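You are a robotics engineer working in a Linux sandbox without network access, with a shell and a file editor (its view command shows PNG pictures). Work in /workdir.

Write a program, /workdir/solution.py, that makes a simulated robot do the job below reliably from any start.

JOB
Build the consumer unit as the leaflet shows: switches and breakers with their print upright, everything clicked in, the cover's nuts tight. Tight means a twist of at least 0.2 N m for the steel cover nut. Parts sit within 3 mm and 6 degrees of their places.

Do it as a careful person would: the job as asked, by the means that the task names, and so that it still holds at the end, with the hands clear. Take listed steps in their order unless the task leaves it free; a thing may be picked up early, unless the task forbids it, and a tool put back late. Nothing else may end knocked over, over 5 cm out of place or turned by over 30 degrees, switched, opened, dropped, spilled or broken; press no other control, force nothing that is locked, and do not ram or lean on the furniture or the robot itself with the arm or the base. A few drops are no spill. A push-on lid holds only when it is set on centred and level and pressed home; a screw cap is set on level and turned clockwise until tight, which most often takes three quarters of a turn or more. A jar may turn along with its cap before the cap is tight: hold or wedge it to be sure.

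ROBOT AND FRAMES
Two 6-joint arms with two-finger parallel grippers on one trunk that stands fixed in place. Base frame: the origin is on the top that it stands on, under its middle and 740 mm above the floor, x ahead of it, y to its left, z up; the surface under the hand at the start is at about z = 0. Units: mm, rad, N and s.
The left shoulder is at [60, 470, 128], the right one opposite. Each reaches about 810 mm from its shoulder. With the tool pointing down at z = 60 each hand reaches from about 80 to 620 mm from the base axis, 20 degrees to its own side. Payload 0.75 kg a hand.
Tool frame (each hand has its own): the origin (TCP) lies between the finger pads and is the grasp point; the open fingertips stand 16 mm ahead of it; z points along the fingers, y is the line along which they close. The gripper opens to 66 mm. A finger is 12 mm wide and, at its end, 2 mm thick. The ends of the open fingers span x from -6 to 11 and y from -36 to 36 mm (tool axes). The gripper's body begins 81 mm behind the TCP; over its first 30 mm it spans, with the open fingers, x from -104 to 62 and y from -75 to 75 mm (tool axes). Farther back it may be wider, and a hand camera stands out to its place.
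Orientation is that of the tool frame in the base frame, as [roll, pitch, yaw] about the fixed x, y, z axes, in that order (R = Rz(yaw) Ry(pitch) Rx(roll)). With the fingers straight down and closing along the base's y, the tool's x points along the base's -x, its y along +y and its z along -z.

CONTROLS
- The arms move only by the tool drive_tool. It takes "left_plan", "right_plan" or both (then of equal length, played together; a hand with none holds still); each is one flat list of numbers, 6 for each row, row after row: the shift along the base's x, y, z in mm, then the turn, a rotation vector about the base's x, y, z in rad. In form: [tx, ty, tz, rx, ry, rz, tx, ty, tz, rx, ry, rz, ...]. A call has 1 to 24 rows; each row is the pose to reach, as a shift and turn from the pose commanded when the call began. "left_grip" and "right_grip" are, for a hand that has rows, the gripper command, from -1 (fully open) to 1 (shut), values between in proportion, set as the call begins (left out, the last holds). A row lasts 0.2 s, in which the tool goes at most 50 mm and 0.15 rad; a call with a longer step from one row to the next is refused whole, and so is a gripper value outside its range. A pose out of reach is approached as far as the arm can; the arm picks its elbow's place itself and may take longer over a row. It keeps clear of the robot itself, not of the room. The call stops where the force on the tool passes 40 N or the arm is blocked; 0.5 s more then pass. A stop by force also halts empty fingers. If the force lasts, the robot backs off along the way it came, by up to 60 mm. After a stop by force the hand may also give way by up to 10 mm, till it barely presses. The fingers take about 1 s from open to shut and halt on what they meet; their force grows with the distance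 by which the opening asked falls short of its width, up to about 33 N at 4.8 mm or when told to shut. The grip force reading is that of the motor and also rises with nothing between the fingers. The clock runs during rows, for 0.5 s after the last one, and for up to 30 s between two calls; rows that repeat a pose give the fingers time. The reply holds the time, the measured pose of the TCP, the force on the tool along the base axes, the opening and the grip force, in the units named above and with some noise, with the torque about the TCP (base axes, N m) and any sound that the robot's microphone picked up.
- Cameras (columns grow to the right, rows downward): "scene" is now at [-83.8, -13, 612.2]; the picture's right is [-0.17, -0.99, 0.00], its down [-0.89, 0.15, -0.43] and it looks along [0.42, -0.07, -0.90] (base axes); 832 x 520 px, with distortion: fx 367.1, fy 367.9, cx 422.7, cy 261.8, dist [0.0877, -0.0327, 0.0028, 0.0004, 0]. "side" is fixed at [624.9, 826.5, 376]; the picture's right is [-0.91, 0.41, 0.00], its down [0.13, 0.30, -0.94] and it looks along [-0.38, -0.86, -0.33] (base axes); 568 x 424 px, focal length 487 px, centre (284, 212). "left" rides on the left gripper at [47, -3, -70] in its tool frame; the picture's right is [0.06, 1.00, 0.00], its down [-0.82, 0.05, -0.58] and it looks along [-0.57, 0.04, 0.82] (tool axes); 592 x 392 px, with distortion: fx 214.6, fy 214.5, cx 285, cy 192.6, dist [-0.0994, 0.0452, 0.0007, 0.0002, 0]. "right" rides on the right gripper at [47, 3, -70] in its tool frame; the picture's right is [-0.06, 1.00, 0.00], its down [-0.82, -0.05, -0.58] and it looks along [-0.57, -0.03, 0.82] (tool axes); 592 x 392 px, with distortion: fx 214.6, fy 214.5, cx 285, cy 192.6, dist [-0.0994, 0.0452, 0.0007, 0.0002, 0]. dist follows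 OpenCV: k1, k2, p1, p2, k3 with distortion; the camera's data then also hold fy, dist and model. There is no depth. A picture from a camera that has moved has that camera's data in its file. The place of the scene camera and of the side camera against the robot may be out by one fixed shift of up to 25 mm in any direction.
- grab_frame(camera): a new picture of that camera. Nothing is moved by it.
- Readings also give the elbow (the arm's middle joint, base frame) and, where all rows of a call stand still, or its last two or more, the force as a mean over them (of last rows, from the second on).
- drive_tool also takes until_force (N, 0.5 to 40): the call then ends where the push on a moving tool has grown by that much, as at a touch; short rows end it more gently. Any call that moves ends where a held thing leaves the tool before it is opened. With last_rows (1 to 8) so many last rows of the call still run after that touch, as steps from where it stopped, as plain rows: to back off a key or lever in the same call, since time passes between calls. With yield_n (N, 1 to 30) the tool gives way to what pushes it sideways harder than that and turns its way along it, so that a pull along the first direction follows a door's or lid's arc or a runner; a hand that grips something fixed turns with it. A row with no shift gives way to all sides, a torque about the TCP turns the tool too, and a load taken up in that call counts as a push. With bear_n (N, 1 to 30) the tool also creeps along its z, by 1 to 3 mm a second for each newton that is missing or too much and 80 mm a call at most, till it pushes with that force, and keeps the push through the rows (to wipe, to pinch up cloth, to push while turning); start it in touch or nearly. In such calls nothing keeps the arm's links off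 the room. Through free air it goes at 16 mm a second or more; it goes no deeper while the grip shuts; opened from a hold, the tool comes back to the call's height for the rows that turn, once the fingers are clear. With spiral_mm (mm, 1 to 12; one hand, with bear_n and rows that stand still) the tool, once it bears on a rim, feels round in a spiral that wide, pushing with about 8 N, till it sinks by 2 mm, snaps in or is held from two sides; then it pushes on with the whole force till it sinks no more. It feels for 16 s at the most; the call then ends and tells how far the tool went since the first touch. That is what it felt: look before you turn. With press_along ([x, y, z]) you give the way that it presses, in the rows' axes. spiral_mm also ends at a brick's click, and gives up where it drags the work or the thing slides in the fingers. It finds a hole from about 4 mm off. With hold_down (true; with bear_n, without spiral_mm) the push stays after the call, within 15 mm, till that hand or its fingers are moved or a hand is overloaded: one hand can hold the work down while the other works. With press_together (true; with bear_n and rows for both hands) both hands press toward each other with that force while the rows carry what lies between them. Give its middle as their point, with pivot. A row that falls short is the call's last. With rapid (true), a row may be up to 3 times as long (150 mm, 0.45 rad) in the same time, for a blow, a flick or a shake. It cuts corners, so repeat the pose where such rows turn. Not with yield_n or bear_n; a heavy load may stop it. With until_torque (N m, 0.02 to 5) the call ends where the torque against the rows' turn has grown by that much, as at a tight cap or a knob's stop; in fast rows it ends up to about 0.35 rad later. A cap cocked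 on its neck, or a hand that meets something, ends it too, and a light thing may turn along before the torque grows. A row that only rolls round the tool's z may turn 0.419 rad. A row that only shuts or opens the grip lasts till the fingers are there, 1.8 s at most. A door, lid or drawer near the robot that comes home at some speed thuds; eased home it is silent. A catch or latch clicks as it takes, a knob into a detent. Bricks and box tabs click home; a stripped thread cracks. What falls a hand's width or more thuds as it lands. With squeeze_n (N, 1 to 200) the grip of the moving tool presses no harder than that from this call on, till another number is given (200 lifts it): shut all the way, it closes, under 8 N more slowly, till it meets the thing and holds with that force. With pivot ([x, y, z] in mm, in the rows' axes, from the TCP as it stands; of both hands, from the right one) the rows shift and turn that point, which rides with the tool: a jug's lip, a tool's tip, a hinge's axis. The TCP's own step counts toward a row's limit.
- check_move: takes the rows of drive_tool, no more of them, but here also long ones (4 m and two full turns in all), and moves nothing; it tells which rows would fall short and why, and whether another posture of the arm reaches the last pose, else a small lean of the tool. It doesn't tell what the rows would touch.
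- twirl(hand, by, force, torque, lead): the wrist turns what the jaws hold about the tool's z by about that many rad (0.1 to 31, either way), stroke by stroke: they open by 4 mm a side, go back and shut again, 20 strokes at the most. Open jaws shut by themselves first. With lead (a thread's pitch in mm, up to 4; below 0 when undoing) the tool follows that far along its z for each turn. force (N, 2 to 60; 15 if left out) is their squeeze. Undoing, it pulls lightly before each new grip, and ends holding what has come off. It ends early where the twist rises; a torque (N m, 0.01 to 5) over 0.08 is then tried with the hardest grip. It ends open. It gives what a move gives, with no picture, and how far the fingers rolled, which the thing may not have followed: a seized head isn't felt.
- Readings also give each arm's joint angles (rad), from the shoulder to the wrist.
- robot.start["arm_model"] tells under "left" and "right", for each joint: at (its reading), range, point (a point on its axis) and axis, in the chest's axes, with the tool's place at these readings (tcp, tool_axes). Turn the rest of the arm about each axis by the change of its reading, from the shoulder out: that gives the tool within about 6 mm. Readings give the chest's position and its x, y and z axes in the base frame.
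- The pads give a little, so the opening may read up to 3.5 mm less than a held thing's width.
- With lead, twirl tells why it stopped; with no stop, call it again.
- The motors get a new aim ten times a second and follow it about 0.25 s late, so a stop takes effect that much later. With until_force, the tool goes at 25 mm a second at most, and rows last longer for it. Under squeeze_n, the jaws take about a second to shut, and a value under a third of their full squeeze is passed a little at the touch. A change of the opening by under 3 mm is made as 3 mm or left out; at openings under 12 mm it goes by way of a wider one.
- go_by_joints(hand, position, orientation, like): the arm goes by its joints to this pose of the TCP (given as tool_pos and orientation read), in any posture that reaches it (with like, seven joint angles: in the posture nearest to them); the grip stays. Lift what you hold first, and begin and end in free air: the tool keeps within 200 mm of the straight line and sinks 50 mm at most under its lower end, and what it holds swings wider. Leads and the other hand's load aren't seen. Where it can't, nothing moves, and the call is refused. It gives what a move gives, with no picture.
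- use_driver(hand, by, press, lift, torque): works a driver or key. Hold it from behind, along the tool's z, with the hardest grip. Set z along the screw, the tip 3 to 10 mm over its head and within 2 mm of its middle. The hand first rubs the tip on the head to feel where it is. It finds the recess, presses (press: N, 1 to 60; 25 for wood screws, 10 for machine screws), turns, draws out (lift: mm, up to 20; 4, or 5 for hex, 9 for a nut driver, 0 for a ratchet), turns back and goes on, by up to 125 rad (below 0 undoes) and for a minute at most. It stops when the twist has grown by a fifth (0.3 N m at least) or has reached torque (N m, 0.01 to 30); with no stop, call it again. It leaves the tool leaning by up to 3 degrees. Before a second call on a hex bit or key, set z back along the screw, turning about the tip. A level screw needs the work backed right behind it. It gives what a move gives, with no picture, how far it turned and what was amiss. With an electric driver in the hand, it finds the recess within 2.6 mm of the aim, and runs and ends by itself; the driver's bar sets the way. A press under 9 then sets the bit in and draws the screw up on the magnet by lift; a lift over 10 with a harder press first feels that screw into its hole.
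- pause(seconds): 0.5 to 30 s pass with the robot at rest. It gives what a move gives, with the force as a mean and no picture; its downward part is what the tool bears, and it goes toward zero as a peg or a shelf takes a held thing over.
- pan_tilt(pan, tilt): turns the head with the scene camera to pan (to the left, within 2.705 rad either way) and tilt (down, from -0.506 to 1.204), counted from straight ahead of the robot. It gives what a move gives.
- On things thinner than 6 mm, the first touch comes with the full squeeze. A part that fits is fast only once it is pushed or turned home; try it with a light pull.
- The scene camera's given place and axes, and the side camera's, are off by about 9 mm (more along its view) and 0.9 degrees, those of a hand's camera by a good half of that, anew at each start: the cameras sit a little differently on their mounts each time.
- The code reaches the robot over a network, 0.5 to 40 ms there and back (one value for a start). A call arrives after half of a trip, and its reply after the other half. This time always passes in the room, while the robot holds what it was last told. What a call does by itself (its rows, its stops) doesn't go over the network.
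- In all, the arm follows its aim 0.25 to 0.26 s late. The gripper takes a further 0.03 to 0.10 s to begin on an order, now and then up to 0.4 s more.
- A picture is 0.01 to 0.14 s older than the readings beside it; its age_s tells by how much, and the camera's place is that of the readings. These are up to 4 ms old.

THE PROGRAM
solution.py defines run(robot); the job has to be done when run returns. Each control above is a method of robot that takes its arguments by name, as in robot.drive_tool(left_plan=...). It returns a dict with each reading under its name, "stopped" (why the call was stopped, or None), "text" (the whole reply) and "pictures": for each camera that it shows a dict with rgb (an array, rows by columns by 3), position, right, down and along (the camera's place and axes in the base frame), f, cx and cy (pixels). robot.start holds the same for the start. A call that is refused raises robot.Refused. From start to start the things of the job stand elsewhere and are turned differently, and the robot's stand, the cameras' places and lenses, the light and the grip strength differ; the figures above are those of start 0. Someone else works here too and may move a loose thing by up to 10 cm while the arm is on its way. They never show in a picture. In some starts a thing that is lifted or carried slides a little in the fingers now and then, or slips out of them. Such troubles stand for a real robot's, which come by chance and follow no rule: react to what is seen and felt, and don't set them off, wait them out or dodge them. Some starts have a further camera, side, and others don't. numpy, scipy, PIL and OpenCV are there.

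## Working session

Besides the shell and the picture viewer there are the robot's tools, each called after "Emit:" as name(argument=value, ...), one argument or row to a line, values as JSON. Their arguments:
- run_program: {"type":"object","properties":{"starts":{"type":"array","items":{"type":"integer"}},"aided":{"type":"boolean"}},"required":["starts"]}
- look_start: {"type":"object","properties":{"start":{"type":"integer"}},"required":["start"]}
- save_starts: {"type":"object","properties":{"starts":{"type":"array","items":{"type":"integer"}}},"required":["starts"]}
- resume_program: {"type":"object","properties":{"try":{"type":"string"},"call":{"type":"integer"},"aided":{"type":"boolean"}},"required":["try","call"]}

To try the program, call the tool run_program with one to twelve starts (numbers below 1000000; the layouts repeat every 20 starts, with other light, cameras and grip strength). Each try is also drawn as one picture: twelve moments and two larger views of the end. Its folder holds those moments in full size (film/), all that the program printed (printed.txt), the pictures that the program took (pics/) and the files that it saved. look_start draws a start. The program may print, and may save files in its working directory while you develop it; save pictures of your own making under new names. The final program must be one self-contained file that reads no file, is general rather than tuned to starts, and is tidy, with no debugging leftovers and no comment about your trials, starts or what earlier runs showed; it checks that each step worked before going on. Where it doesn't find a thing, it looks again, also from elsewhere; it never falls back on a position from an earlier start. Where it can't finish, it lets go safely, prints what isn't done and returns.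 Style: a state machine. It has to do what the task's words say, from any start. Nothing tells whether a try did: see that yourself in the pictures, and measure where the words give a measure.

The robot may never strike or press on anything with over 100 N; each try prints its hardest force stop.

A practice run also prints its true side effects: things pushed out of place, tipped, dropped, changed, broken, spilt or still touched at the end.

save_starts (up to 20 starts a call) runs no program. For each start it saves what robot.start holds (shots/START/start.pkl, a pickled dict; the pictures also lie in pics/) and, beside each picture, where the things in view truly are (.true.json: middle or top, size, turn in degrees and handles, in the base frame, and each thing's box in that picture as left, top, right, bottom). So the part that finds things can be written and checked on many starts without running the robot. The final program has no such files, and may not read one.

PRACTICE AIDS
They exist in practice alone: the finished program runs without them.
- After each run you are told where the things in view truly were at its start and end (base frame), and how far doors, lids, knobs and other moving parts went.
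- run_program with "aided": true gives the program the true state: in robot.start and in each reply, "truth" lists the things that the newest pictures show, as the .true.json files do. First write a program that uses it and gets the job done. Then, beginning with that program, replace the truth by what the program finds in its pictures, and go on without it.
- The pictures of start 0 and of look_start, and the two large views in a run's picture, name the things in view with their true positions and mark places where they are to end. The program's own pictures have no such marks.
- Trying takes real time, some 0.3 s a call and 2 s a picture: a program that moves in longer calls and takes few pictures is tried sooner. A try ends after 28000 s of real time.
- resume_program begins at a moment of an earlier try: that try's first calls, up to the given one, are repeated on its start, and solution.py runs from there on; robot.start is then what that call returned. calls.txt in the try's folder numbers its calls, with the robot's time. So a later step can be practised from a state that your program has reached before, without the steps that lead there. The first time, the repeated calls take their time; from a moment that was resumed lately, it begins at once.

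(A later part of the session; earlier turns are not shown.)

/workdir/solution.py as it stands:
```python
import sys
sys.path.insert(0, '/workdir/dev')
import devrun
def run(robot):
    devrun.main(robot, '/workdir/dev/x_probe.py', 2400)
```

```bash
cd /workdir; cat src/j_job.py; cat dev/hooks.py dev/devrun.py dev/mk.py dev/ed.py
```

```text
# ---------------------------------------------------------------- the job

SWEEP = [(x, y) for y in (0, 250, -250, 420, -420) for x in (400, 230, 540)]
HEAD_AIMS = ((0.0, 1.0), (0.35, 0.95), (-0.35, 0.95))
PRESSES = (18, 25, 30, 34)


class Job:
    """The state machine: each state is a method that does one thing and returns the next state."""

    def __init__(self, robot):
        self.scene = Scene()
        self.rig = Rig(robot, self.scene)
        self.steps, self.thing, self.move = list(STEPS), None, None
        self.spent = collections.Counter()

    def run(self):
        state = self.prepare
        while state:
            self.spent[state.__name__] += 1
            if self.spent[state.__name__] > 12:
                state = self.finish
            try:
                state = state()
            except Setback as setback:
                print(f'Setback: {setback}')
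                state = self.recover

    @property
    def seat_pose(self):
        return self.scene.base.pose @ self.steps[0][1]

    # Finding things

    def prepare(self):
        """Clears the head's view, and finds the mat, the base and the parts in it."""
        scene = self.scene
        for arm in self.rig.arms:
            arm.jump(arm.home)
        view = self.rig.overview(*HEAD_AIMS[(self.spent['prepare'] - 1) % len(HEAD_AIMS)])
        if not scene.bench and (sighting := view.find_bench()):
            scene.bench = view.adopt(sighting)
        if scene.bench:
            view.take_stock(TABLE.mean(0), 620, False)
        return self.calibrate if scene.base else self.prepare

    def calibrate(self):
        """Lets each hand find its fingers and the base, which ties the cameras and the arms together."""
        for arm in self.rig.arms:
            for distance in (190, 150, 220):
                self.rig.aim_at(self.scene.base.middle - 30 * UP, distance, [arm])
                if self.rig.look(arm, calibrate=True).track(self.scene.base, 0.8):
                    break
            else:
                raise Setback(f'the {arm.side} hand does not see the base')
        return self.choose

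    def choose(self):
        """Picks the part for the next step, leaving its like to the last seat of that kind."""
        if not self.steps:
            return self.finish
        kind, scene = self.steps[0][0], self.scene
        family = next(family for family in FAMILIES if kind in family)
        things = [thing for thing in scene.loose() if thing.kind is kind] or [
            thing for thing in scene.loose() if thing.kind in family and not thing.inspected and scene.missing(thing.kind) < 0]
        if not things:
            return self.search
        last = scene.base.pose @ [seat for other, seat in self.steps if other is kind][-1]
        self.thing = min(things, key=lambda thing: thing.middle @ (last - self.seat_pose)[:3, 3])
        return self.inspect

    def search(self):
        """Looks for a missing part: from the head, or with the hands all over the table, in turn."""
        kind, scene, rig = self.steps[0][0], self.scene, self.rig
        if self.spent['search'] % 2:
            for arm in rig.arms:
                rig.travel(arm, arm.home)
            rig.overview(*HEAD_AIMS[self.spent['search'] // 2 % len(HEAD_AIMS)]).take_stock(TABLE.mean(0), 620, True)
            return self.choose
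        for spot in SWEEP:
            view = rig.look(rig.aim_at(np.append(spot, 0), 170, rig.arms))
            view.take_stock(np.array(spot), 170, True)
            if any(thing.kind is kind for thing in scene.loose()):
                break
        return self.choose

    def inspect(self):
        """Has a close look at the part and at what stands round it."""
        thing, scene = self.thing, self.scene
        view = self.rig.look(self.rig.aim_at(thing.middle, 90 + 0.5 * thing.kind.shape.radius, self.rig.arms))
        if not view.find_again(thing, 20):
            scene.things.remove(thing)
            view.take_stock(thing.middle, 130, True)
            return self.choose
        for other in [scene.base, *scene.loose()]:
            if other is not thing and norm(other.middle - thing.middle) < 70 + other.kind.shape.radius:
                view.track(other)
        thing.inspected = True
        return self.plan if thing.kind is self.steps[0][0] else self.choose

    # Moving a part

    def plan(self):
        self.move = Planner(self.scene, self.rig.arms, self.thing, self.steps[0][1]).next_move()
        if not self.move:
            raise Setback(f'no way was found to move the {self.thing.kind.name}')
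        return getattr(self, self.move.action)

    def pick(self):
        move, thing, rig = self.move, self.thing, self.rig
        tool = inverse(thing.pose) @ move.station.tool
        rig.travel(move.arm, move.station.empty.path[-1])
        if not rig.look(move.arm).track(thing):
            return self.inspect
        station = Station(rig.room(move.arm, thing), move.arm.side, thing.kind,
                          thing.pose @ tool @ inverse(move.grip.tool), move.grip, 0.0)
        if np.isinf(station.cost):
            return self.plan
        self.grasp(move.arm, move.grip, station)
        move.arm.follow(np.vstack([move.arm.q, station.laden.path[1:]]), 12)
        self.watch(move.arm)
        return self.plan

    def grasp(self, arm, grip, station):
        """Brings the open fingers round the part, under the camera's eye, and shuts them."""
        thing, tool = self.thing, inverse(self.thing.pose) @ station.tool
        arm.jaws(station.opening)
        for short in (reach_in(thing.kind, tool) + 4, 3):
            arm.glide([thing.pose @ shifted(tool, -short * tool[:3, 2])])
            if not self.rig.look(arm).track(thing):
                raise Setback(f'the {thing.kind.name} is not where it was')
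            if short > 3:
                arm.align(arm.tool, thing.pose @ shifted(tool, -short * tool[:3, 2]), sizes((2.5, 1.5, 4), 2.5), 3)
        arm.align(arm.tool, thing.pose @ tool, sizes((1.0, 1.2, 1.3), 1.5))
        arm.jaws(0)
        if not -4.5 < arm.opening - grip.width < 3:
            raise Setback(f'the fingers shut to {arm.opening} mm on the {thing.kind.name}')
        held = inverse(arm.tool.pose) @ thing.pose
        centred = rot_between(held[:3, :3] @ tool[:3, 1], Y)
        held = pose(centred) @ shifted(held, -Y * apply(held, tool[:3, 3])[1])
        if thing.parent:
            self.rig.other(arm).held = None
        thing.put(held, spread((1.5, 0.5, 1.5), (1.5, 4, 1.5)), arm.tool)
        arm.held, arm.grip = thing, grip

    def watch(self, arm, things=()):
        """Checks that the part is still in the fingers, measures how it sits there, and tracks other things."""
        thing, view = arm.held, self.rig.look(arm)
        thing.loosen(spread((0.5, 0.1, 0.5), (0.3, 1.5, 0.3)))
        if not view.track(thing):
            thing.loosen(spread((5, 0.5, 5), (3, 15, 3)))
            if not view.track(thing) and arm.opening < arm.grip.width - 4.5:
                raise Setback(f'the {thing.kind.name} has left the fingers')
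        return [view.track(other) for other in things]

    def let_go(self, arm, gap):
        """Opens the fingers and draws them off the part."""
        thing, width = self.thing, arm.grip.width
        arm.jaws(width + gap)
        arm.held = None
        way = Exit(self.rig.room(arm, thing), arm.side, thing.kind, thing.pose, arm.tool.pose, arm.opening, False)
        if way.path is None:
            arm.glide([shifted(arm.tool.pose, -40 * arm.tool.pose[:3, 2])])
        else:
            arm.follow(way.path, 12)

    def set_down(self):
        arm, thing, at = self.move.arm, self.thing, self.move.station.at
        self.rig.travel(arm, self.move.station.laden.path[-1])
        self.watch(arm)
        arm.glide([shifted(at, 6 * UP) @ inverse(thing.local)])
        arm.align(thing, shifted(at, 6 * UP), sizes((5, 5, 3), (1.5, 1.5, 180)), 3)
        arm.glide([shifted(at, -2 * UP) @ inverse(thing.local)], 4, False)
        thing.put(*self.scene.laid(thing.kind, at[:3, :3], thing.middle, 3, 4))
        self.let_go(arm, self.move.station.opening - arm.grip.width)
        return self.plan if self.rig.look(arm).track(thing) else self.inspect

    def hand_over(self):
        giver, (_, taker, grip, station, _), thing, rig = self.move.arm, self.move.taker, self.thing, self.rig
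        rig.travel(giver, joints_for(giver.side, self.move.station.tool))
        self.watch(giver)
        station = Station(rig.room(taker, thing), taker.side, thing.kind, thing.pose, grip, 1.0, lifts=False)
        if np.isinf(station.cost):
            return self.plan
        rig.travel(taker, station.empty.path[-1])
        if not rig.look(taker).track(thing):
            raise Setback(f'the {taker.side} hand does not see the {thing.kind.name}')
        self.grasp(taker, grip, Station(rig.room(taker, thing), taker.side, thing.kind, thing.pose, grip, 1.0, lifts=False))
        self.let_go(giver, 12)
        self.watch(taker)
        return self.plan

    # Building it in

    def seat(self):
        """Lowers the part into its seat, lining it up just above what guides it in."""
        arm, thing, base = self.move.arm, self.thing, self.scene.base
        kind, seat = thing.kind, inverse(base.pose) @ self.move.station.at
        aside, above = 6 * X * (kind in MODULES), (kind.entry + 3) * UP

        def over(offset):
            return base.pose @ shifted(seat, offset)

        self.rig.travel(arm, self.move.station.laden.path[-1])
        self.find_seat(arm)
        height = (inverse(base.pose) @ thing.pose - seat)[2, 3]
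        arm.glide([over(aside + up) @ inverse(thing.local) for up in (max(height - 10, above[2] + 8) * UP, above + 3 * UP)])
        for _ in range(3):
            for _ in range(3):
                self.find_seat(arm)
                before = arm.linkage.q
                arm.align(thing, over(above), kind.tolerance)
                if norm(arm.linkage.q - before) < 0.02:
                    break
            height = arm.lower(thing, over(-UP)) - 1
            if kind is NUT and height < kind.entry - 1:
                return self.tighten
            if height < kind.proud + 2:
                return self.press
            arm.glide([over(above) @ inverse(thing.local)], 5)
        raise Setback(f'the {kind.name} does not go into its seat')

    def find_seat(self, arm):
        base = self.scene.base
        seated = [thing for thing in self.scene.things if thing.parent is base]
        base.loosen(spread((0.3, 0.3, 0), (0, 0, 0.1)))
        if not any(self.watch(arm, [base, *seated[-1:]])):
            raise Setback('the base is not where it was')

    def press(self):
        arm, thing, heard = self.move.arm, self.thing, len(self.rig.heard)
        for force in PRESSES:
            arm.bear(arm.linkage.q, thing.middle, -force * UP)
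            if len(self.rig.heard) > heard:
                break
        arm.bear(arm.linkage.q, thing.middle, -2 * UP)
        return self.release

    def tighten(self):
        return self.release

    def release(self):
        thing, base = self.thing, self.scene.base
        thing.put(inverse(base.pose) @ self.move.station.at, spread(2, 3), base)
        self.let_go(self.move.arm, 10)
        return self.check

    def check(self):
        thing, base = self.thing, self.scene.base
        view = self.rig.look(self.move.arm)
        base.loosen(spread((1, 1, 0), (0, 0, 0.4)))
        view.track(base)
        view.track(thing)
        self.steps.pop(0)
        self.spent.clear()
        return self.choose

    def recover(self):
        return None

    def finish(self):
        for arm in self.rig.arms:
            self.rig.travel(arm, arm.home)
        return None


def run(robot):
    Job(robot).run()
"""logging hooks, exec'd in the src namespace (ROBOT = recording robot)"""
import time as _time, pickle as _pickle
np.set_printoptions(suppress=True,precision=1,linewidth=200,floatmode='fixed')
KEY={'base':BASE,'cover':COVER,'grommet':GROMMET,'busbar':BUSBAR,'earth':EARTH_BAR,'neutral':NEUTRAL_BAR,'main':MAIN_SWITCH,'trip':TRIP_SWITCH,'yellow b':YELLOW,'blue b':BLUE,'green b':GREEN,'blanking':BLANK}
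def kind_of(t): return next((k for a,k in KEY.items() if a in t['name']),None)
def fs(d): return '[%.1f %.1f %.1f|%.1f %.1f %.1f]'%(*d[:3],*np.degrees(d[3:]))
def true_of(thing):
    c=[t for t in ROBOT.truth or [] if kind_of(t) is thing.kind]
    return min(c,key=lambda t:norm(thing.middle-t['centre'])) if c else None
def vs_truth(thing):
    t=true_of(thing)
    return '' if t is None else 'err%s tilt %.0f/%.0f'%(thing.middle-t['centre'],np.degrees(np.arccos(np.clip(thing.pose[2,2],-1,1))),t['tilt'])
def wrap(cls,name):
    old=getattr(cls,name)
    def deco(f):
        @functools.wraps(old)
        def new(*a,**k): return f(old,*a,**k)
        setattr(cls,name,new)
    return deco
for _n in [n for n in vars(Job) if n in 'prepare calibrate choose search inspect plan pick set_down hand_over seat press push tighten release check recover finish relocate clear undo'.split()]:
    @wrap(Job,_n)
    def _(old,self):
        if 'ON_STATE' in globals(): ON_STATE(self,old.__name__)
        c=_time.process_time(); print('== %s  #%d t%.0f'%(old.__name__,ROBOT.n,ROBOT.t),self.thing.kind.name if self.thing and old.__name__!='choose' else '')
        try: return old(self)
        finally:
            if old.__name__=='plan' and self.move:
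                m=self.move; print('   ->',m.action,m.arm.side,'grip z',m.grip.tool[:3,2],'w',m.grip.width,'tilt %.0f'%np.degrees(np.arccos(-m.station.tool[2,2])),'at',m.station.tool[:3,3],'tight %.1f'%m.station.empty.tightest,'q',np.degrees(joints_for(m.arm.side,m.station.tool)).round())
            if _time.process_time()-c>3: print('   cpu %.1f'%(_time.process_time()-c))
@wrap(View,'sight')
def _(old,self,thing,*a,**k):
    s=old(self,thing,*a,**k); keep(self,s); return s
SIGHTS=[]; KEEP=1
def keep(view,s):
    s.n=ROBOT.n; SIGHTS.append(s); del SIGHTS[:-KEEP]
    if KEEP>1:
        import copy; s.picture=copy.copy(view.picture); s.picture.maps={}
@wrap(View,'track')
def _(old,self,thing,*a,**k):
    before=inverse(self.camera.pose)@thing.pose; ok=old(self,thing,*a,**k); s=SIGHTS[-1]; d=difference(inverse(self.camera.pose)@thing.pose,before); R=before[:3,:3].T
    print('   %s #%d %s m%.2f c%.2f n%.0f'%('track' if ok else 'LOST ',ROBOT.n,thing.kind.name[:8],s.fit.match,s.surface.match,s.fit.support),fs(np.r_[R@d[:3],R@d[3:]]),vs_truth(thing)); return ok
@wrap(View,'adopt')
def _(old,self,s,*a,**k):
    th=old(self,s,*a,**k); keep(self,s)
    print('   adopt #%d %s m%.2f c%.2f n%.0f'%(ROBOT.n,s.kind.name,s.fit.match,s.surface.match,s.fit.support),th.middle,vs_truth(th)); return th
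@wrap(Arm,'align')
def _(old,self,frame,goal,*a,**k):
    n=ROBOT.n; R=lever(np.zeros(3),goal[:3,:3].T); d=R@difference(frame.pose,goal); r=old(self,frame,goal,*a,**k)
    print('   align',fs(d),'->',fs(R@difference(frame.pose,goal)),'%d nudges'%(ROBOT.n-n)); return r
@wrap(Arm,'bear')
def _(old,self,*a,**k):
    p=self.tool.pose[:3,3].copy(); r=old(self,*a,**k); print('   bear',a[-1],'read',self.force,'|%.0f|'%norm(self.force),'moved',self.tool.pose[:3,3]-p,r or ''); return r
@wrap(Arm,'jaws')
def _(old,self,w,*a,**k):
    r=old(self,w,*a,**k)
    if w==0: print('   shut',self.opening)
    return r
@wrap(Rig,'call')
def _(old,self,control,**k):
    n=len(self.heard); r=old(self,control,**k)
    if r['stopped'] or len(self.heard)>n: print('   !! #%d'%ROBOT.n,control,r['stopped'] or '',self.heard[n:])
    return r
def dump_scene(scene,name='scene.pkl'):
    _pickle.dump([(t.kind.name,t.pose) for t in scene.things],open(name,'wb'))
_ff=find_fingers
def find_fingers(picture,opening,guess):
    f=_ff(picture,opening,guess); print('   fingers m%.2f'%f.match,fs(difference(f.pose,guess))); return f
@wrap(Arm,'lower')
def _(old,self,frame,goal,*a,**k):
    r=old(self,frame,goal,*a,**k); R=lever(np.zeros(3),goal[:3,:3].T); print('   lower',fs(R@difference(frame.pose,goal)),'read',self.force); return r
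def in_base(thing):
    t=true_of(thing); b=[t for t in ROBOT.truth or [] if kind_of(t) is BASE]
    if not t or not b: return ''
    W=pose(rot_z(radians(b[0]['yaw'])),(*b[0]['centre'][:2],9)); return 'TRUE in base %s tilt %s yaw %s base %s %s'%(apply(inverse(W),t['centre'])-thing.kind.shape.middle,t['tilt'],t['yaw'],b[0]['centre'],b[0]['yaw'])
"""dev wrapper: runs the src with logging; solution.py is a stub while developing"""
import os,sys,time,pickle,traceback,re
os.environ['OMP_NUM_THREADS']=os.environ['OPENBLAS_NUM_THREADS']='1'
sys.path.insert(0,'/workdir/dev')
import mk,watch
class Rec:
    def __init__(s,robot,f):
        s._r=robot; s.Refused=robot.Refused; s.start=robot.start; s.f=f; s.n=0; s.last=robot.start; s.truth=robot.start.get('truth'); s.t=robot.start.get('t',0); s.dump('start',{},robot.start)
    def dump(s,name,args,reply):
        if s.f is None: return
        r=dict(reply); r['pictures']={c:{k:v for k,v in p.items() if k!='rgb'} for c,p in reply.get('pictures',{}).items()}
        pickle.dump((name,args,r),s.f); s.f.flush()
    def __getattr__(s,name):
        def call(**a):
            try: r=getattr(s._r,name)(**a)
            except s.Refused as e:
                s.dump(name,a,{'refused':str(e)}); raise
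            s.n+=1; s.dump(name,a,r); s.truth=r.get('truth') or s.truth
            if 't' in r: s.last=r; s.t=r['t']
            return r
        return call
def main(robot,script,seconds=4000):
    watch.watchdog(seconds); real=sys.stdout; sys.stdout=open('out.txt','w',buffering=1); t=time.process_time()
    ns={'START':int(re.search(r'start(\d+)',os.getcwd()).group(1))}
    try:
        open('src.py','w').write(mk.source()); exec(compile(mk.source(),'src.py','exec'),ns)
        ns['ROBOT']=Rec(robot,open('replies.pkl','wb'))
        for f in ('/workdir/dev/hooks.py',script):
            open('dev_'+os.path.basename(f),'w').write(open(f).read()); exec(compile(open(f).read(),f,'exec'),ns)
        ns['experiment'](ns['ROBOT'])
    except Exception: traceback.print_exc(file=sys.stdout)
    finally:
        print('END cpu %.0f'%(time.process_time()-t)); sys.stdout.flush(); sys.stdout=real
"""loads the src parts as one namespace"""
import glob,sys,pickle,os,re
sys.path.insert(0,'/workdir/dev')
def source(upto='z'):
    return ''.join(open(f).read() for f in sorted(glob.glob('/workdir/src/*.py')) if os.path.basename(f)[0]<=upto)
def load_src(ns,upto='z'):
    for f in sorted(glob.glob('/workdir/src/*.py')):
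        if os.path.basename(f)[0]<=upto: exec(compile(open(f).read(),f,'exec'),ns)
def load(run):
    import cv2,numpy as np
    L=pickle.load(open(f'/workdir/runs/{run}/log.pkl','rb'))
    for e in L: e['pic']['rgb']=cv2.imdecode(np.frombuffer(e['pic']['rgb'],np.uint8),1)[...,::-1].copy()
    return L
def overlay(pic,fits,sc=2,crop=None,pad=25):
    import cv2,numpy as np
    im=cv2.resize(np.clip(pic.rgb,0,255).astype(np.uint8),None,fx=sc,fy=sc,interpolation=cv2.INTER_CUBIC); allp=[]
    for f in fits:
        o=f.outline
        if not len(o): continue
        px=pic.project(o.points@f.pose[:3,:3].T+f.pose[:3,3]); allp.append(px)
        hits=getattr(f,'hits',np.zeros(len(px)))
        if len(hits)!=len(px): hits=np.zeros(len(px))
        for p,hh,w in zip(px,hits,o.weight):
            c=((0,255,0) if w>.5 else (0,220,255)) if hh>.5 else (255,0,255)
            cv2.circle(im,tuple(np.round(((p+.5)*sc-.5)*8).astype(int)),7,c,-1,cv2.LINE_AA,3)
    if crop=='auto' and allp:
        a=np.vstack(allp); lo=np.maximum(a.min(0)-pad,0); hi=a.max(0)+pad; crop=(*lo,*hi)
    if crop is not None and crop!='auto': im=im[int(crop[1]*sc):int(crop[3]*sc),int(crop[0]*sc):int(crop[2]*sc)]
    return im
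def replies(run):
    out=[]; f=open(f'/workdir/runs/{run}/replies.pkl','rb')
    while True:
        try: out.append(pickle.load(f))
        except Exception: return out
def sub(f,a,b,n=1):
    f=f if '/' in f else '/workdir/src/'+f
    s=open(f).read(); assert s.count(a)>=1,(f,a); assert n==0 or s.count(a)==n,(f,a,s.count(a)); open(f,'w').write(s.replace(a,b))
```

```bash
cd /workdir; cat dev/mock.py dev/ckpt.py dev/x_stage.py dev/x_probe.py dev/replay.py; cat tmp/why.py; cat solution.py
```

```text
"""kinematic mock: python3 dev/mock.py N.. runs the whole job on tmp/sceneN.pkl with oracle vision"""
import os,sys,pickle,time,traceback,io,contextlib
os.environ['OMP_NUM_THREADS']=os.environ['OPENBLAS_NUM_THREADS']='1'
sys.path.insert(0,'/workdir/dev')
import mk,numpy as np
from scipy.spatial.transform import Rotation
def make(N):
    ns={'START':N}; mk.load_src(ns); G=type('G',(),ns); G=type('G',(),{k:staticmethod(v) if callable(v) and not isinstance(v,type) else v for k,v in ns.items() if not k.startswith('__')})
    start=pickle.load(open(f'/workdir/shots/{N%20}/start.pkl','rb')); rng=np.random.default_rng(N)
    class Robot:
        class Refused(Exception): pass
        def __init__(s):
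            s.start=start; s.n=0; s.t=0; s.truth=None; s.pics=0; s.lag=G.Lag(); s.job=None
            s.cmd={a:G.pose(Rotation.from_euler('xyz',start[a+'_orientation']).as_matrix(),start[a+'_tool_pos']) for a in ('left','right')}
            s.q={a:G.joints_for(a,T) for a,T in s.cmd.items()}; s.w={'left':66.,'right':66.}; s.heard=''
        def go(s,a,T):
            aim=G.joints_for(a,T); loads=G.Posture(a,aim).loads()
            lo,hi=aim-s.lag.at(loads,np.ones(6)),aim-s.lag.at(loads,-np.ones(6)); q=np.clip(s.q[a],lo,hi)
            s.q[a]=q+(q!=s.q[a])*rng.normal(size=6)*0.002
        def reply(s):
            s.n+=1; r={'t':s.t,'stopped':None,'text':s.heard,'pictures':{}}; s.heard=''
            for a in s.q:
                T=G.Posture(a,s.q[a]).tool; r.update({a+'_tool_pos':T[:3,3],a+'_orientation':Rotation.from_matrix(T[:3,:3]).as_euler('xyz'),a+'_force':[0,0,0],a+'_gripper_width':s.w[a],a+'_grasp_force':0})
            return r
        def drive_tool(s,**k):
            for a in s.q:
                if a+'_plan' in k:
                    rows=np.reshape(k[a+'_plan'],(-1,6)); T0=last=s.cmd[a]; assert len(rows)<=24
                    for row in rows:
                        T=G.nudged(T0,row); d=G.difference(T,last); assert np.linalg.norm(d[:3])<=50 and np.linalg.norm(d[3:])<=.15,d
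                        s.go(a,T); last=T
                    s.cmd[a]=last; dt=0.2*len(rows)+.5
                    if a+'_grip' in k:
                        w=(1-k[a+'_grip'])*33; m=s.job.move; dt+=0.5
                        s.w[a]=w if w>1 else (m.taker.grip if m.taker and m.taker.arm.side==a else m.grip).width-1
            s.t+=dt; return s.reply()
        def go_by_joints(s,hand,position,orientation,like):
            s.cmd[hand]=G.pose(Rotation.from_euler('xyz',orientation).as_matrix(),position); s.go(hand,s.cmd[hand]); s.t+=2; return s.reply()
        def twirl(s,**k): s.t+=20; s.w[k['hand']]=34; s.heard='stopped: the twist rose'; return s.reply()
        def pause(s,seconds): s.t+=seconds; return s.reply()
        def pan_tilt(s,**k): s.t+=1; return s.reply()
    R=ns['ROBOT']=Robot(); exec(open('/workdir/dev/hooks.py').read(),ns)
    class FakeView:
        def __init__(s,*a): pass
        def track(s,*a,**k): return True
        def find_again(s,*a,**k): return True
        def take_stock(s,*a,**k): pass
    def look(self,arm,*a,**k): R.pics+=1; return FakeView()
    G.Rig.look=look
    bear=G.Arm.bear
    def fakebear(self,q,p,f,*a,**k): R.t+=1.1; self.rig.heard.append('heard: snap')
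    G.Arm.bear=fakebear
    job=R.job=G.Job(R); kinds={k.name:k for f in G.FAMILIES+((G.BENCH,),) for k in f}; sc=job.scene
    for name,T in pickle.load(open(f'/workdir/tmp/scene{N}.pkl','rb')):
        th=G.Thing(sc.belief,kinds[name],T,G.spread(1,1)); sc.things.append(th)
        if name=='bench': sc.bench=th
    def prepare():
        for a in job.rig.arms: a.jump(a.home)
        return job.choose
    job.prepare=prepare
    return ns,G,job,R
if __name__=='__main__':
    for N in map(int,sys.argv[1:]):
        ns,G,job,R=make(N); buf=io.StringIO(); c=time.process_time()
        def skip():
            print('SKIP',job.steps[0][0].name); job.steps.pop(0); job.spent.clear()
            for a in job.rig.arms:
                if a.held: job.scene.things.remove(a.held); a.held=None; R.w[a.side]=66; a.jump(a.home)
            return job.choose
        job.search=job.recover=skip
        with contextlib.redirect_stdout(buf):
            try: job.run()
            except Exception: traceback.print_exc(file=sys.stdout)
        txt=buf.getvalue(); open(f'/workdir/tmp/mock{N}.txt','w').write(txt); line=''
        for l in txt.splitlines():
            if l.startswith('== inspect'): line+=' | '+l.split(None,4)[4][:4]+' '
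            elif l.startswith('   ->'): w=l.split(); line+={'pick':'p','set_down':'d','hand_over':'h','seat':'S'}.get(w[1],w[1])+w[2][0].upper()+l.split('tilt ')[1].split()[0]+' '
            elif l.startswith(('Setback','SKIP')) or 'Error' in l: line+='<'+l[:70]+'> '
        print(N,'t%.0f calls %d pics %d cpu %.0f'%(R.t,R.n,R.pics,time.process_time()-c),line,flush=True)
"""python3 dev/ckpt.py RUN CALL [STATE]: replays RUN with its own src to the state that begins at CALL -> tmp/ckpt_<start>.pkl ; load(ns,robot) restores it"""
import sys,pickle; sys.path.insert(0,'/workdir/dev')
def names(ns):
    d={('cls',k):v for k,v in ns.items() if isinstance(v,type) and getattr(v,'__module__','') in ('builtins','__main__',None,'') and k[0].isupper() and k not in ('Rotation','ConvexHull')}
    d.update({('cls',k):ns[k] for k in ('Grip','Move') if k in ns})
    d.update({('kind',k.name):k for f in ns['FAMILIES']+((ns['BENCH'],),) for k in f}); return d
def dump(ns,job,state,path):
    ids={id(v):k for k,v in names(ns).items()}; ids[id(job.rig.robot)]=('robot',)
    for k in [k for k,v in vars(job).items() if callable(v)]: delattr(job,k)
    class P(pickle.Pickler):
        def persistent_id(s,o): return ids.get(id(o))
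    with open(path,'wb') as f: P(f).dump((job,state))
def load(ns,robot,path=None):
    d=names(ns); d[('robot',)]=robot
    class U(pickle.Unpickler):
        def persistent_load(s,k): return d[tuple(k)]
    return U(open(path or '/workdir/tmp/ckpt_%d.pkl'%ns['START'],'rb')).load()
if __name__=='__main__':
    from replay import *
    run,n=sys.argv[1],int(sys.argv[2]); want=sys.argv[3:]
    def pre(ns):
        def on_state(job,name):
            if ns['ROBOT'].n==n and (not want or name in want):
                dump(ns,job,name,'/workdir/tmp/ckpt_%d.pkl'%ns['START']); print('saved',name,n); raise Done()
        ns['ON_STATE']=on_state
    replay(run,n+1,keep=1,old=True,pre=pre,loose=False,quiet=10**6)
PLAN={0:[0,1,7,8],3:[2,3,4],6:[5,6,7],1:[14,15,16],17:[3,4,13,0],12:[1,2,14],19:[5,6,13],8:[4,7,8,9]}
def experiment(robot):
    job=Job(robot); scene=job.scene; job.steps=[STEPS[i] for i in PLAN[START%20]]
    def snap(): robot.grab_frame(camera='scene')
    def tighten():
        arm=job.move.arm
        for i in range(6):
            z=arm.tool.pose[:3,3].copy(); r=job.rig.call('twirl',hand=arm.side,by=25,force=15,torque=0.3,lead=1.0)
            print('   TWIRL t%.0f'%r['t'],[l for l in r['text'].splitlines() if not l.startswith(('left_','right_','chest','head','t:'))],arm.tool.pose[:3,3]-z,arm.opening,arm.force)
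            robot.grab_frame(camera=arm.side)
            if 'twist' in (r['stopped'] or '') or 'torque' in (r['stopped'] or ''): break
        arm.commanded=arm.reading
        return job.release
    job.tighten=tighten
    def recover():
        snap()
        for arm in job.rig.arms:
            if arm.held:
                th=arm.held; arm.jaws(OPEN); arm.held=None; scene.things.remove(th)
            try: arm.glide([shifted(arm.tool.pose,60*UP)])
            except Setback as e: print('..',e)
        job.steps.pop(0); job.spent.clear(); return job.choose
    job.recover=recover
    check=job.check
    def check2():
        r=check(); th=job.thing; print('   seated',fs(difference(th.local,inverse(scene.base.pose)@job.move.station.at)),in_base(th)); return r
    check2.__name__='check'; job.check=check2
    job.run()
import ckpt
def experiment(robot):
    job,state=ckpt.load(globals(),robot); scene,rig=job.scene,job.rig; arm,thing,base=job.move.arm,job.thing,job.scene.base
    n0=len(rig.heard); side=arm.side
    def wrench(): return np.r_[robot.last[side+'_force'],np.array(robot.last[side+'_ft_torque'])*1000]
    def show(tag): print(tag,'pos',np.array2string(arm.tool.pose[:3,3],precision=2),'read',wrench(),'w',arm.opening,'t',robot.t,in_base(thing)); return len(rig.heard)>n0
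    def push(f,rows=(1,1)):
        P=arm.linkage.posture; have=-wrench()@P.jacobian(P.tool[:3,3]); want=-f*UP@P.jacobian(thing.middle)[:3]
        aims=joints_for(side,arm.commanded)+(want-have)/1000/STIFFNESS
        return arm.send([blend(arm.commanded,Posture(side,aims).tool,s) for s in rows])
    show('start')
    for f in (15,20,25,30,34,34):
        push(f)
        if show('push %d'%f): return
    q=joints_for(side,arm.commanded)
    arm.send([Posture(side,q+s*np.array([0.012,0,0,0.012,0,0.02])).tool for s in (1,-1,1,-1,0,0)])
    if show('dither'): return
    deep=arm.commanded; push(0); show('slack')
    arm.glide([shifted(arm.tool.pose,4*UP)],4,False); show('up')
    arm.send([blend(arm.commanded,deep,0.8)]*2)
    if show('tap'): return
    push(34)
    if show('push'): return
    push(0); arm.jaws(56); show('open')
    arm.glide([shifted(arm.tool.pose,-10*UP)],4,False); show('down')
    for f in (15,22,28,34):
        push(f)
        if show('push %d'%f): return
"""offline replay of a dev run: ns=replay(run, upto=call) runs the present src on the recorded replies"""
import os,sys,pickle,re,glob,traceback
os.environ['OMP_NUM_THREADS']=os.environ['OPENBLAS_NUM_THREADS']='1'
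sys.path.insert(0,'/workdir/dev')
import mk,devrun,cv2,numpy as np
class Done(BaseException): pass
class Tape:
    class Refused(Exception): pass
    def __init__(s,run,upto,loose):
        s.run=run; s.R=mk.replies(run); s.i=0; s.n=0; s.upto=upto; s.start=s.R[0][2]; s.loose=loose
        s.files=sorted((f for f in glob.glob(f'/workdir/runs/{run}/pics/*.png') if '/000_' not in f),key=lambda f:int(os.path.basename(f).split('_')[0]))
    def __getattr__(s,name):
        def call(**a):
            if s.i+1>=len(s.R) or s.n>=s.upto: raise Done()
            n,b,r=s.R[s.i+1]
            if s.loose and name!='grab_frame':
                if n=='grab_frame': return dict(s.last,text='')
            while s.loose and name=='grab_frame' and n!=name:
                s.i+=1; s.n+='refused' not in r
                if 'refused' not in r:
                    s.last=r
                    for arm in s.arms(): arm.read(r)
                if s.i+1>=len(s.R): raise Done()
                n,b,r=s.R[s.i+1]
            if n!=name or a.get('camera')!=b.get('camera'): print('DIVERGED at',s.n+1,name,a.get('camera'),'vs',n,b.get('camera')); raise Done()
            s.i+=1
            if 'refused' in r: raise s.Refused(r['refused'])
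            s.n+=1; s.last=r if 't' in r else getattr(s,'last',None)
            s.lastfile=s.files[0] if s.files else None
            r=dict(r,pictures={c:dict(p,rgb=cv2.imread(s.files.pop(0))[...,::-1].copy()) for c,p in r['pictures'].items()})
            return r
        return call
def replay(run,upto=10**6,old=False,keep=60,quiet=0,script=None,pre=None,loose=True):
    d=f'/workdir/runs/{run}'; ns={'START':int(re.search(r'start(\d+)',run).group(1))}; os.chdir('/workdir/tmp')
    if old: exec(compile(open(d+'/src.py').read(),d+'/src.py','exec'),ns)
    else: mk.load_src(ns)
    tape=Tape(run,upto,loose); ns['ROBOT']=rec=devrun.Rec(tape,None)
    class Count:
        def __get__(s,o,t): return tape.n
        def __set__(s,o,v): pass
    rec.__class__=type('R',(devrun.Rec,),{'n':Count()})
    if pre: pre(ns)
    exec(open('/workdir/dev/hooks.py').read(),ns); ns['KEEP']=keep
    init=ns['Job'].__init__
    def grab(self,*a): init(self,*a); ns['JOB']=self
    ns['Job'].__init__=grab; tape.arms=lambda: ns['JOB'].rig.arms
    f=script or [f for f in glob.glob(d+'/dev_x*.py')][0]; exec(compile(open(f).read(),f,'exec'),ns)
    import builtins
    ns['print']=lambda *a,**k: builtins.print(*a,**k) if tape.n>=quiet else None
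    try: ns['experiment'](rec)
    except Done: pass
    os.chdir('/workdir'); return ns
def draw(ns,sights,size=(520,380),cols=3,pad=20,gamma=None):
    from mont import montage
    ims=[];L=[]
    for s in sights:
        pic=s.picture; f=s.fit
        a=pic.project(ns['apply'](f.pose,f.shape.hull)); lo=np.clip(a.min(0)-pad,0,(pic.width-30,pic.height-30)); hi=np.clip(a.max(0)+pad,lo+30,(pic.width,pic.height))
        sc=min(size[0]/(hi-lo)[0],size[1]/(hi-lo)[1],6)
        import copy; q=copy.copy(pic)
        if gamma: q.rgb=(np.clip(pic.rgb,0,255)/255)**gamma*255
        ims.append(mk.overlay(q,[f],sc,(*lo,*hi))[:size[1],:size[0]]); L.append('%s %s m%.2f'%(getattr(s,'n',''),s.kind.name[:6],f.match))
    montage(ims,cols=cols,labels=L,out='/workdir/tmp/a.png')
import sys; sys.path.insert(0,'/workdir/dev')
from mock import *
for N in map(int,sys.argv[1:]):
    ns,G,job,R=make(N); P=G.Planner; old=P.next_move; out=sys.stdout
    def nm(self):
        m=old(self)
        if m is None:
            th=job.thing; w=lambda *a: print(*a,file=out)
            w(N,th.kind.name,'held' if th.parent else 'loose',th.middle,'z',th.pose[:3,2].round(2)*100,'x',th.pose[:3,0]*100,'checked',len(self.checked))
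            w('   near',[(t.kind.name,(t.middle-th.middle).round().tolist()) for t in job.scene.things if t is not th and t.kind.name!='bench' and np.linalg.norm(t.middle-th.middle)<60+t.kind.shape.radius])
            H=len(self.holds); g=self.graph.tocoo(); import collections
            c=collections.Counter((int(min(self.place[b-H],2)) if b>=H else 'h',v<500) for a,b,v in zip(g.row,g.col,g.data) if a<H); w('   edges(place,ok)',dict(c))
            for (a,b),st in list(self.checked.items()):
                if b>=H and self.place[b-H]==(0 if th.parent else 1):
                    s=st[a]; w('     ',self.holds[a][0].side,'z',s.tool[:3,2],'w',self.holds[a][1].width,'cost %.1f tight %.1f %.1f'%(s.cost,s.empty.tightest,s.laden.tightest)) if rng.random()<8/len(self.checked) else 0
        return m
    P.next_move=nm; rng=np.random.default_rng(0)
    def skip():
        job.steps.pop(0); job.spent.clear()
        for a in job.rig.arms:
            if a.held: job.scene.things.remove(a.held); a.held=None; R.w[a.side]=66; a.jump(a.home)
        return job.choose
    job.search=job.recover=skip
    with contextlib.redirect_stdout(io.StringIO()): job.run()
import sys
sys.path.insert(0, '/workdir/dev')
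import devrun
def run(robot):
    devrun.main(robot, '/workdir/dev/x_probe.py', 2400)
```

View /workdir/start0/pics/000_scene.png

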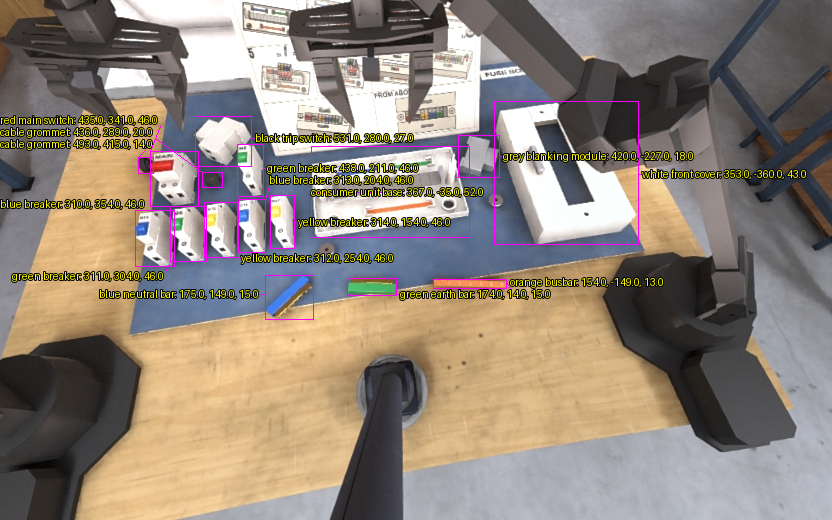

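```bash
cd /workdir; ls runs | tr '\n' ' '; echo; cat runs/016_start1/dev_x_probe.py; cut -c1-260 runs/016_start1/out.txt | tail -60; ls runs/016_start1
```

```text
002_start1 003_start4 004_start4 005_start0 005_start11 005_start13 005_start2 006_start1 006_start2 006_start3 006_start5 007_start24 007_start4 007_start7 007_start8 008_start1 008_start2 008_start3 009_start1 009_start12 009_start14 009_start2 009_start3 009_start5 009_start6 009_start9 010_start0 011_start0 012_start1 012_start10 012_start12 012_start15 012_start17 012_start19 012_start2 012_start3 012_start6 012_start8 013_start0 013_start1 013_start12 013_start17 013_start19 013_start3 013_start6 013_start8 014_start3 015_start3 016_start1 017_start8 
import ckpt
def experiment(robot):
    job,state=ckpt.load(globals(),robot); scene,rig=job.scene,job.rig; arm,thing,base=job.move.arm,job.thing,job.scene.base
    def rel():
        base.loosen(spread(1,0.5)); job.watch(arm,[base]); print('   rel',fs(difference(inverse(base.pose)@thing.pose,job.steps[0][1])),in_base(thing),arm.force)
    if START==3:
        side=arm.side; z=lambda: print('   z %.2f'%arm.reading[2,3],arm.force,arm.opening)
        z()
        for f in (3,6,10,15): arm.bear(arm.linkage.q,thing.middle,-f*UP); z()
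        r=rig.call('drive_tool',**{side+'_plan':[0]*6*12},bear_n=30); print(r['text'][:600]); z()
        r=rig.call('drive_tool',**{side+'_plan':np.ravel([[0,0,-4*i,0,0,0] for i in range(1,12)]).tolist()}); print(r['text'][:600]); z()
        arm.commanded=arm.reading; rel()
        arm.glide([shifted(arm.tool.pose,8*UP)],4,False); rel()
        return
    job.tighten=lambda: None; job.seat(); rel()
    q0=arm.linkage.q.copy(); arm.bear(q0,thing.middle,-4*UP); rel()
    def roll(to,**k):
        q=joints_for(arm.side,arm.commanded); n=math.ceil(abs(to-q[5])/0.4); rows=[]
        for part in np.array_split(np.linspace(q[5],to,n+1)[1:],math.ceil(n/7)):
            Ts=[Posture(arm.side,[*q[:5],r]).tool for r in part]
            r=rig.call('drive_tool',**{arm.side+'_plan':np.ravel([difference(T,arm.commanded) for T in Ts]).tolist()},**k); arm.commanded=arm.reading if r['stopped'] else Ts[-1]
            print('     roll %.2f lag %.3f'%(arm.linkage.q[5],part[-1]-arm.linkage.q[5]),'tq',r[arm.side+'_ft_torque'],'pos',arm.tool.pose[:3,3],'w',arm.opening,'t',r['t'])
            if r['stopped']: return True
    for i in range(9):
        stop=roll(2.8,until_torque=0.25); rel()
        if stop: break
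        arm.bear(arm.linkage.q,thing.middle,0*UP); arm.jaws(40); roll(-2.8); arm.jaws(0); thing.put(inverse(arm.tool.pose)@pose(None,(*arm.tool.pose[:2,3],arm.tool.pose[2,3]-21)),spread(2,2),arm.tool); arm.bear(arm.linkage.q,thing.middle,-4*UP); rel()
   track #41 base m0.93 c0.88 n544 [0.5 -0.5 -0.1|0.6 -0.2 0.3] err[ 3.2 -1.3  0.6] tilt 1/0
   rel [0.7 -1.8 6.1|-2.2 0.2 93.0]  [-2.3 -2.5  3.7]
     roll -0.02 lag 0.018 tq [0.16, 0.13, 0.13] pos [ 404.0 -185.5  100.7] w 24.2 t 141.2
     roll 2.79 lag 0.014 tq [0.11, 0.18, 0.12] pos [ 405.4 -184.1  100.2] w 24.2 t 143.2
   track #44 nut m0.96 c0.93 n51 [-0.2 -0.2 0.5|0.2 -3.2 0.0] 
   track #44 base m0.95 c0.91 n417 [-0.3 0.5 0.5|-0.8 0.2 -0.6] err[ 3.9 -1.3  0.7] tilt 1/0
   rel [1.1 -1.7 5.6|1.8 -0.9 133.9]  [6.2 3.6 5.4]
   bear [0.0 0.0 0.0] read [ 0.2  0.7 -0.1] |1| moved [ 0.0 -0.0  0.1] 
     roll -0.00 lag -0.005 tq [-0.03, -0.07, -0.09] pos [ 403.9 -186.0  100.4] w 40.3 t 147.4
     roll -2.79 lag -0.014 tq [0.03, -0.1, -0.07] pos [ 405.7 -185.8  100.3] w 40.3 t 149.3
   shut 24.7
   bear [-0.0 -0.0 -4.0] read [-3.2 -1.3  2.2] |4| moved [ 0.0  0.1 -0.1] 
   track #51 nut m0.90 c0.98 n48 [-0.7 -0.1 0.5|2.0 -1.2 0.0] 
   track #51 base m0.92 c0.88 n530 [0.1 -0.4 -0.1|0.6 -0.1 0.4] err[ 3.3 -1.3  0.7] tilt 1/0
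   rel [0.5 -1.8 5.1|1.4 0.7 91.8]  [-3.2 -1.3  2.2]
     roll -0.01 lag 0.015 tq [0.38, -0.15, 0.13] pos [ 404.3 -185.0   99.5] w 24.7 t 154.7
     roll 2.78 lag 0.015 tq [0.11, 0.02, 0.14] pos [ 404.4 -185.0   99.0] w 24.4 t 156.6
   track #54 nut m0.93 c0.94 n47 [-0.3 -0.3 0.8|-1.0 -1.3 0.4] 
   track #54 base m0.94 c0.91 n411 [-0.0 -0.4 0.2|-0.6 0.1 -0.3] err[ 3.4 -1.4  0.7] tilt 1/0
   rel [1.2 -1.9 4.4|2.2 1.2 132.7]  [1.7 1.7 4.2]
   bear [0.0 0.0 0.0] read [-2.2 -1.7  0.5] |3| moved [ 0.0 -0.0 -0.0] 
     roll 0.01 lag -0.015 tq [-0.01, 0.08, -0.11] pos [ 402.9 -186.7   99.4] w 40.3 t 160.9
     roll -2.78 lag -0.015 tq [0.09, 0.0, -0.07] pos [ 404.9 -185.9   99.4] w 40.3 t 162.8
   shut 25.0
   bear [-0.0 -0.0 -4.0] read [-2.7 -2.2  2.7] |4| moved [-0.0 -0.0 -0.1] 
   track #61 nut m0.92 c0.97 n49 [-1.7 -0.7 0.9|-0.9 0.0 1.0] 
   track #61 base m0.93 c0.88 n541 [0.4 -0.5 -0.4|0.6 -0.1 0.2] err[ 2.8 -1.4  0.5] tilt 1/0
   rel [0.7 -1.8 4.3|-1.8 -0.5 93.0]  [-2.7 -2.2  2.7]
     roll -0.01 lag 0.010 tq [0.16, 0.11, 0.16] pos [ 403.4 -185.7   98.3] w 25.0 t 168.5
     roll 2.78 lag 0.017 tq [0.16, 0.15, 0.09] pos [ 404.6 -184.4   97.4] w 24.7 t 170.4
   track #64 nut m0.93 c0.96 n49 [0.1 -0.1 1.0|0.2 -2.7 0.8] 
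   track #64 base m0.95 c0.92 n414 [0.0 0.5 0.1|-0.7 0.0 -0.4] err[ 3.4 -1.4  0.5] tilt 1/0
   rel [1.4 -2.0 3.4|2.0 -0.7 134.6]  [3.6 1.7 2.0]
   bear [0.0 0.0 0.0] read [ 0.7  0.7 -0.3] |1| moved [ 0.0 -0.0  0.0] 
     roll 0.00 lag -0.010 tq [0.05, -0.06, -0.13] pos [ 403.2 -187.0   97.7] w 39.8 t 174.7
     roll -2.79 lag -0.011 tq [0.11, -0.06, -0.1] pos [ 405.6 -185.0   97.8] w 39.8 t 176.7
   shut 24.7
   bear [-0.0 -0.0 -4.0] read [2.1 2.4 6.7] |7| moved [ 0.0  0.1 -0.1] 
   track #71 nut m0.89 c0.97 n44 [-2.0 -0.8 2.0|2.4 -1.6 -0.7] 
   track #71 base m0.92 c0.89 n545 [0.4 -0.4 -0.1|0.7 -0.1 0.4] err[ 2.8 -1.6  0.4] tilt 1/0
   rel [0.6 -1.5 3.7|2.1 0.9 91.3]  [2.1 2.4 6.7]
     roll -0.01 lag 0.015 tq [0.06, 0.23, 0.12] pos [ 403.1 -186.0   97.2] w 24.7 t 181.0
     roll 2.78 lag 0.017 tq [-0.02, 0.18, 0.12] pos [ 404.6 -183.9   96.7] w 24.7 t 182.9
   track #74 nut m0.92 c0.95 n43 [0.1 -0.1 0.3|-1.4 -1.0 0.7] 
   track #74 base m0.95 c0.90 n414 [-0.2 0.2 0.1|-0.6 0.0 -0.3] err[ 3.2 -1.5  0.4] tilt 1/0
   rel [1.1 -1.8 3.0|2.7 0.9 132.8]  [3.0 2.4 4.5]
   bear [0.0 0.0 0.0] read [ 0.9  0.4 -0.2] |1| moved [ 0.0 -0.1  0.1] 
     roll 0.01 lag -0.015 tq [0.02, -0.09, -0.09] pos [ 402.8 -187.2   96.7] w 39.8 t 187.1
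     roll -2.79 lag -0.011 tq [0.02, -0.1, -0.12] pos [ 405.4 -185.2   96.8] w 39.8 t 189.0
   shut 24.4
   bear [-0.0 -0.0 -4.0] read [-1.7 -1.2  3.0] |4| moved [-0.0  0.0 -0.1] 
   track #81 nut m0.91 c0.98 n43 [-2.1 -0.6 1.3|2.3 -0.7 -0.3] 
   track #81 base m0.93 c0.88 n551 [0.4 -0.4 -0.1|0.6 0.0 0.4] err[ 2.6 -1.7  0.3] tilt 1/0
   rel [0.6 -2.0 2.3|1.4 1.5 91.7]  [-1.7 -1.2  3.0]
   !! #82 drive_tool stopped in row 5 (right hand): the torque grew by the amount asked; the commanded pose is now the measured one []
     roll -1.24 lag 1.239 tq [0.03, -0.18, -0.26] pos [ 405.7 -188.6   96.8] w 24.7 t 193.6
   track #83 nut m0.95 c0.94 n48 [-2.0 -0.9 1.3|-0.4 1.9 0.4] 
   track #83 base m0.93 c0.96 n363 [0.8 -0.7 -0.0|-0.1 0.2 0.0] err[ 2.1 -2.2  0.2] tilt 1/0
   rel [-0.6 -0.2 3.8|1.7 -2.3 2.7]  [1.1 0.8 2.6]
END cpu 7
calls.txt
dev_hooks.py
dev_x_probe.py
film
film.png
out.txt
pics
printed.txt
replies.pkl
solution.py
src.py
```

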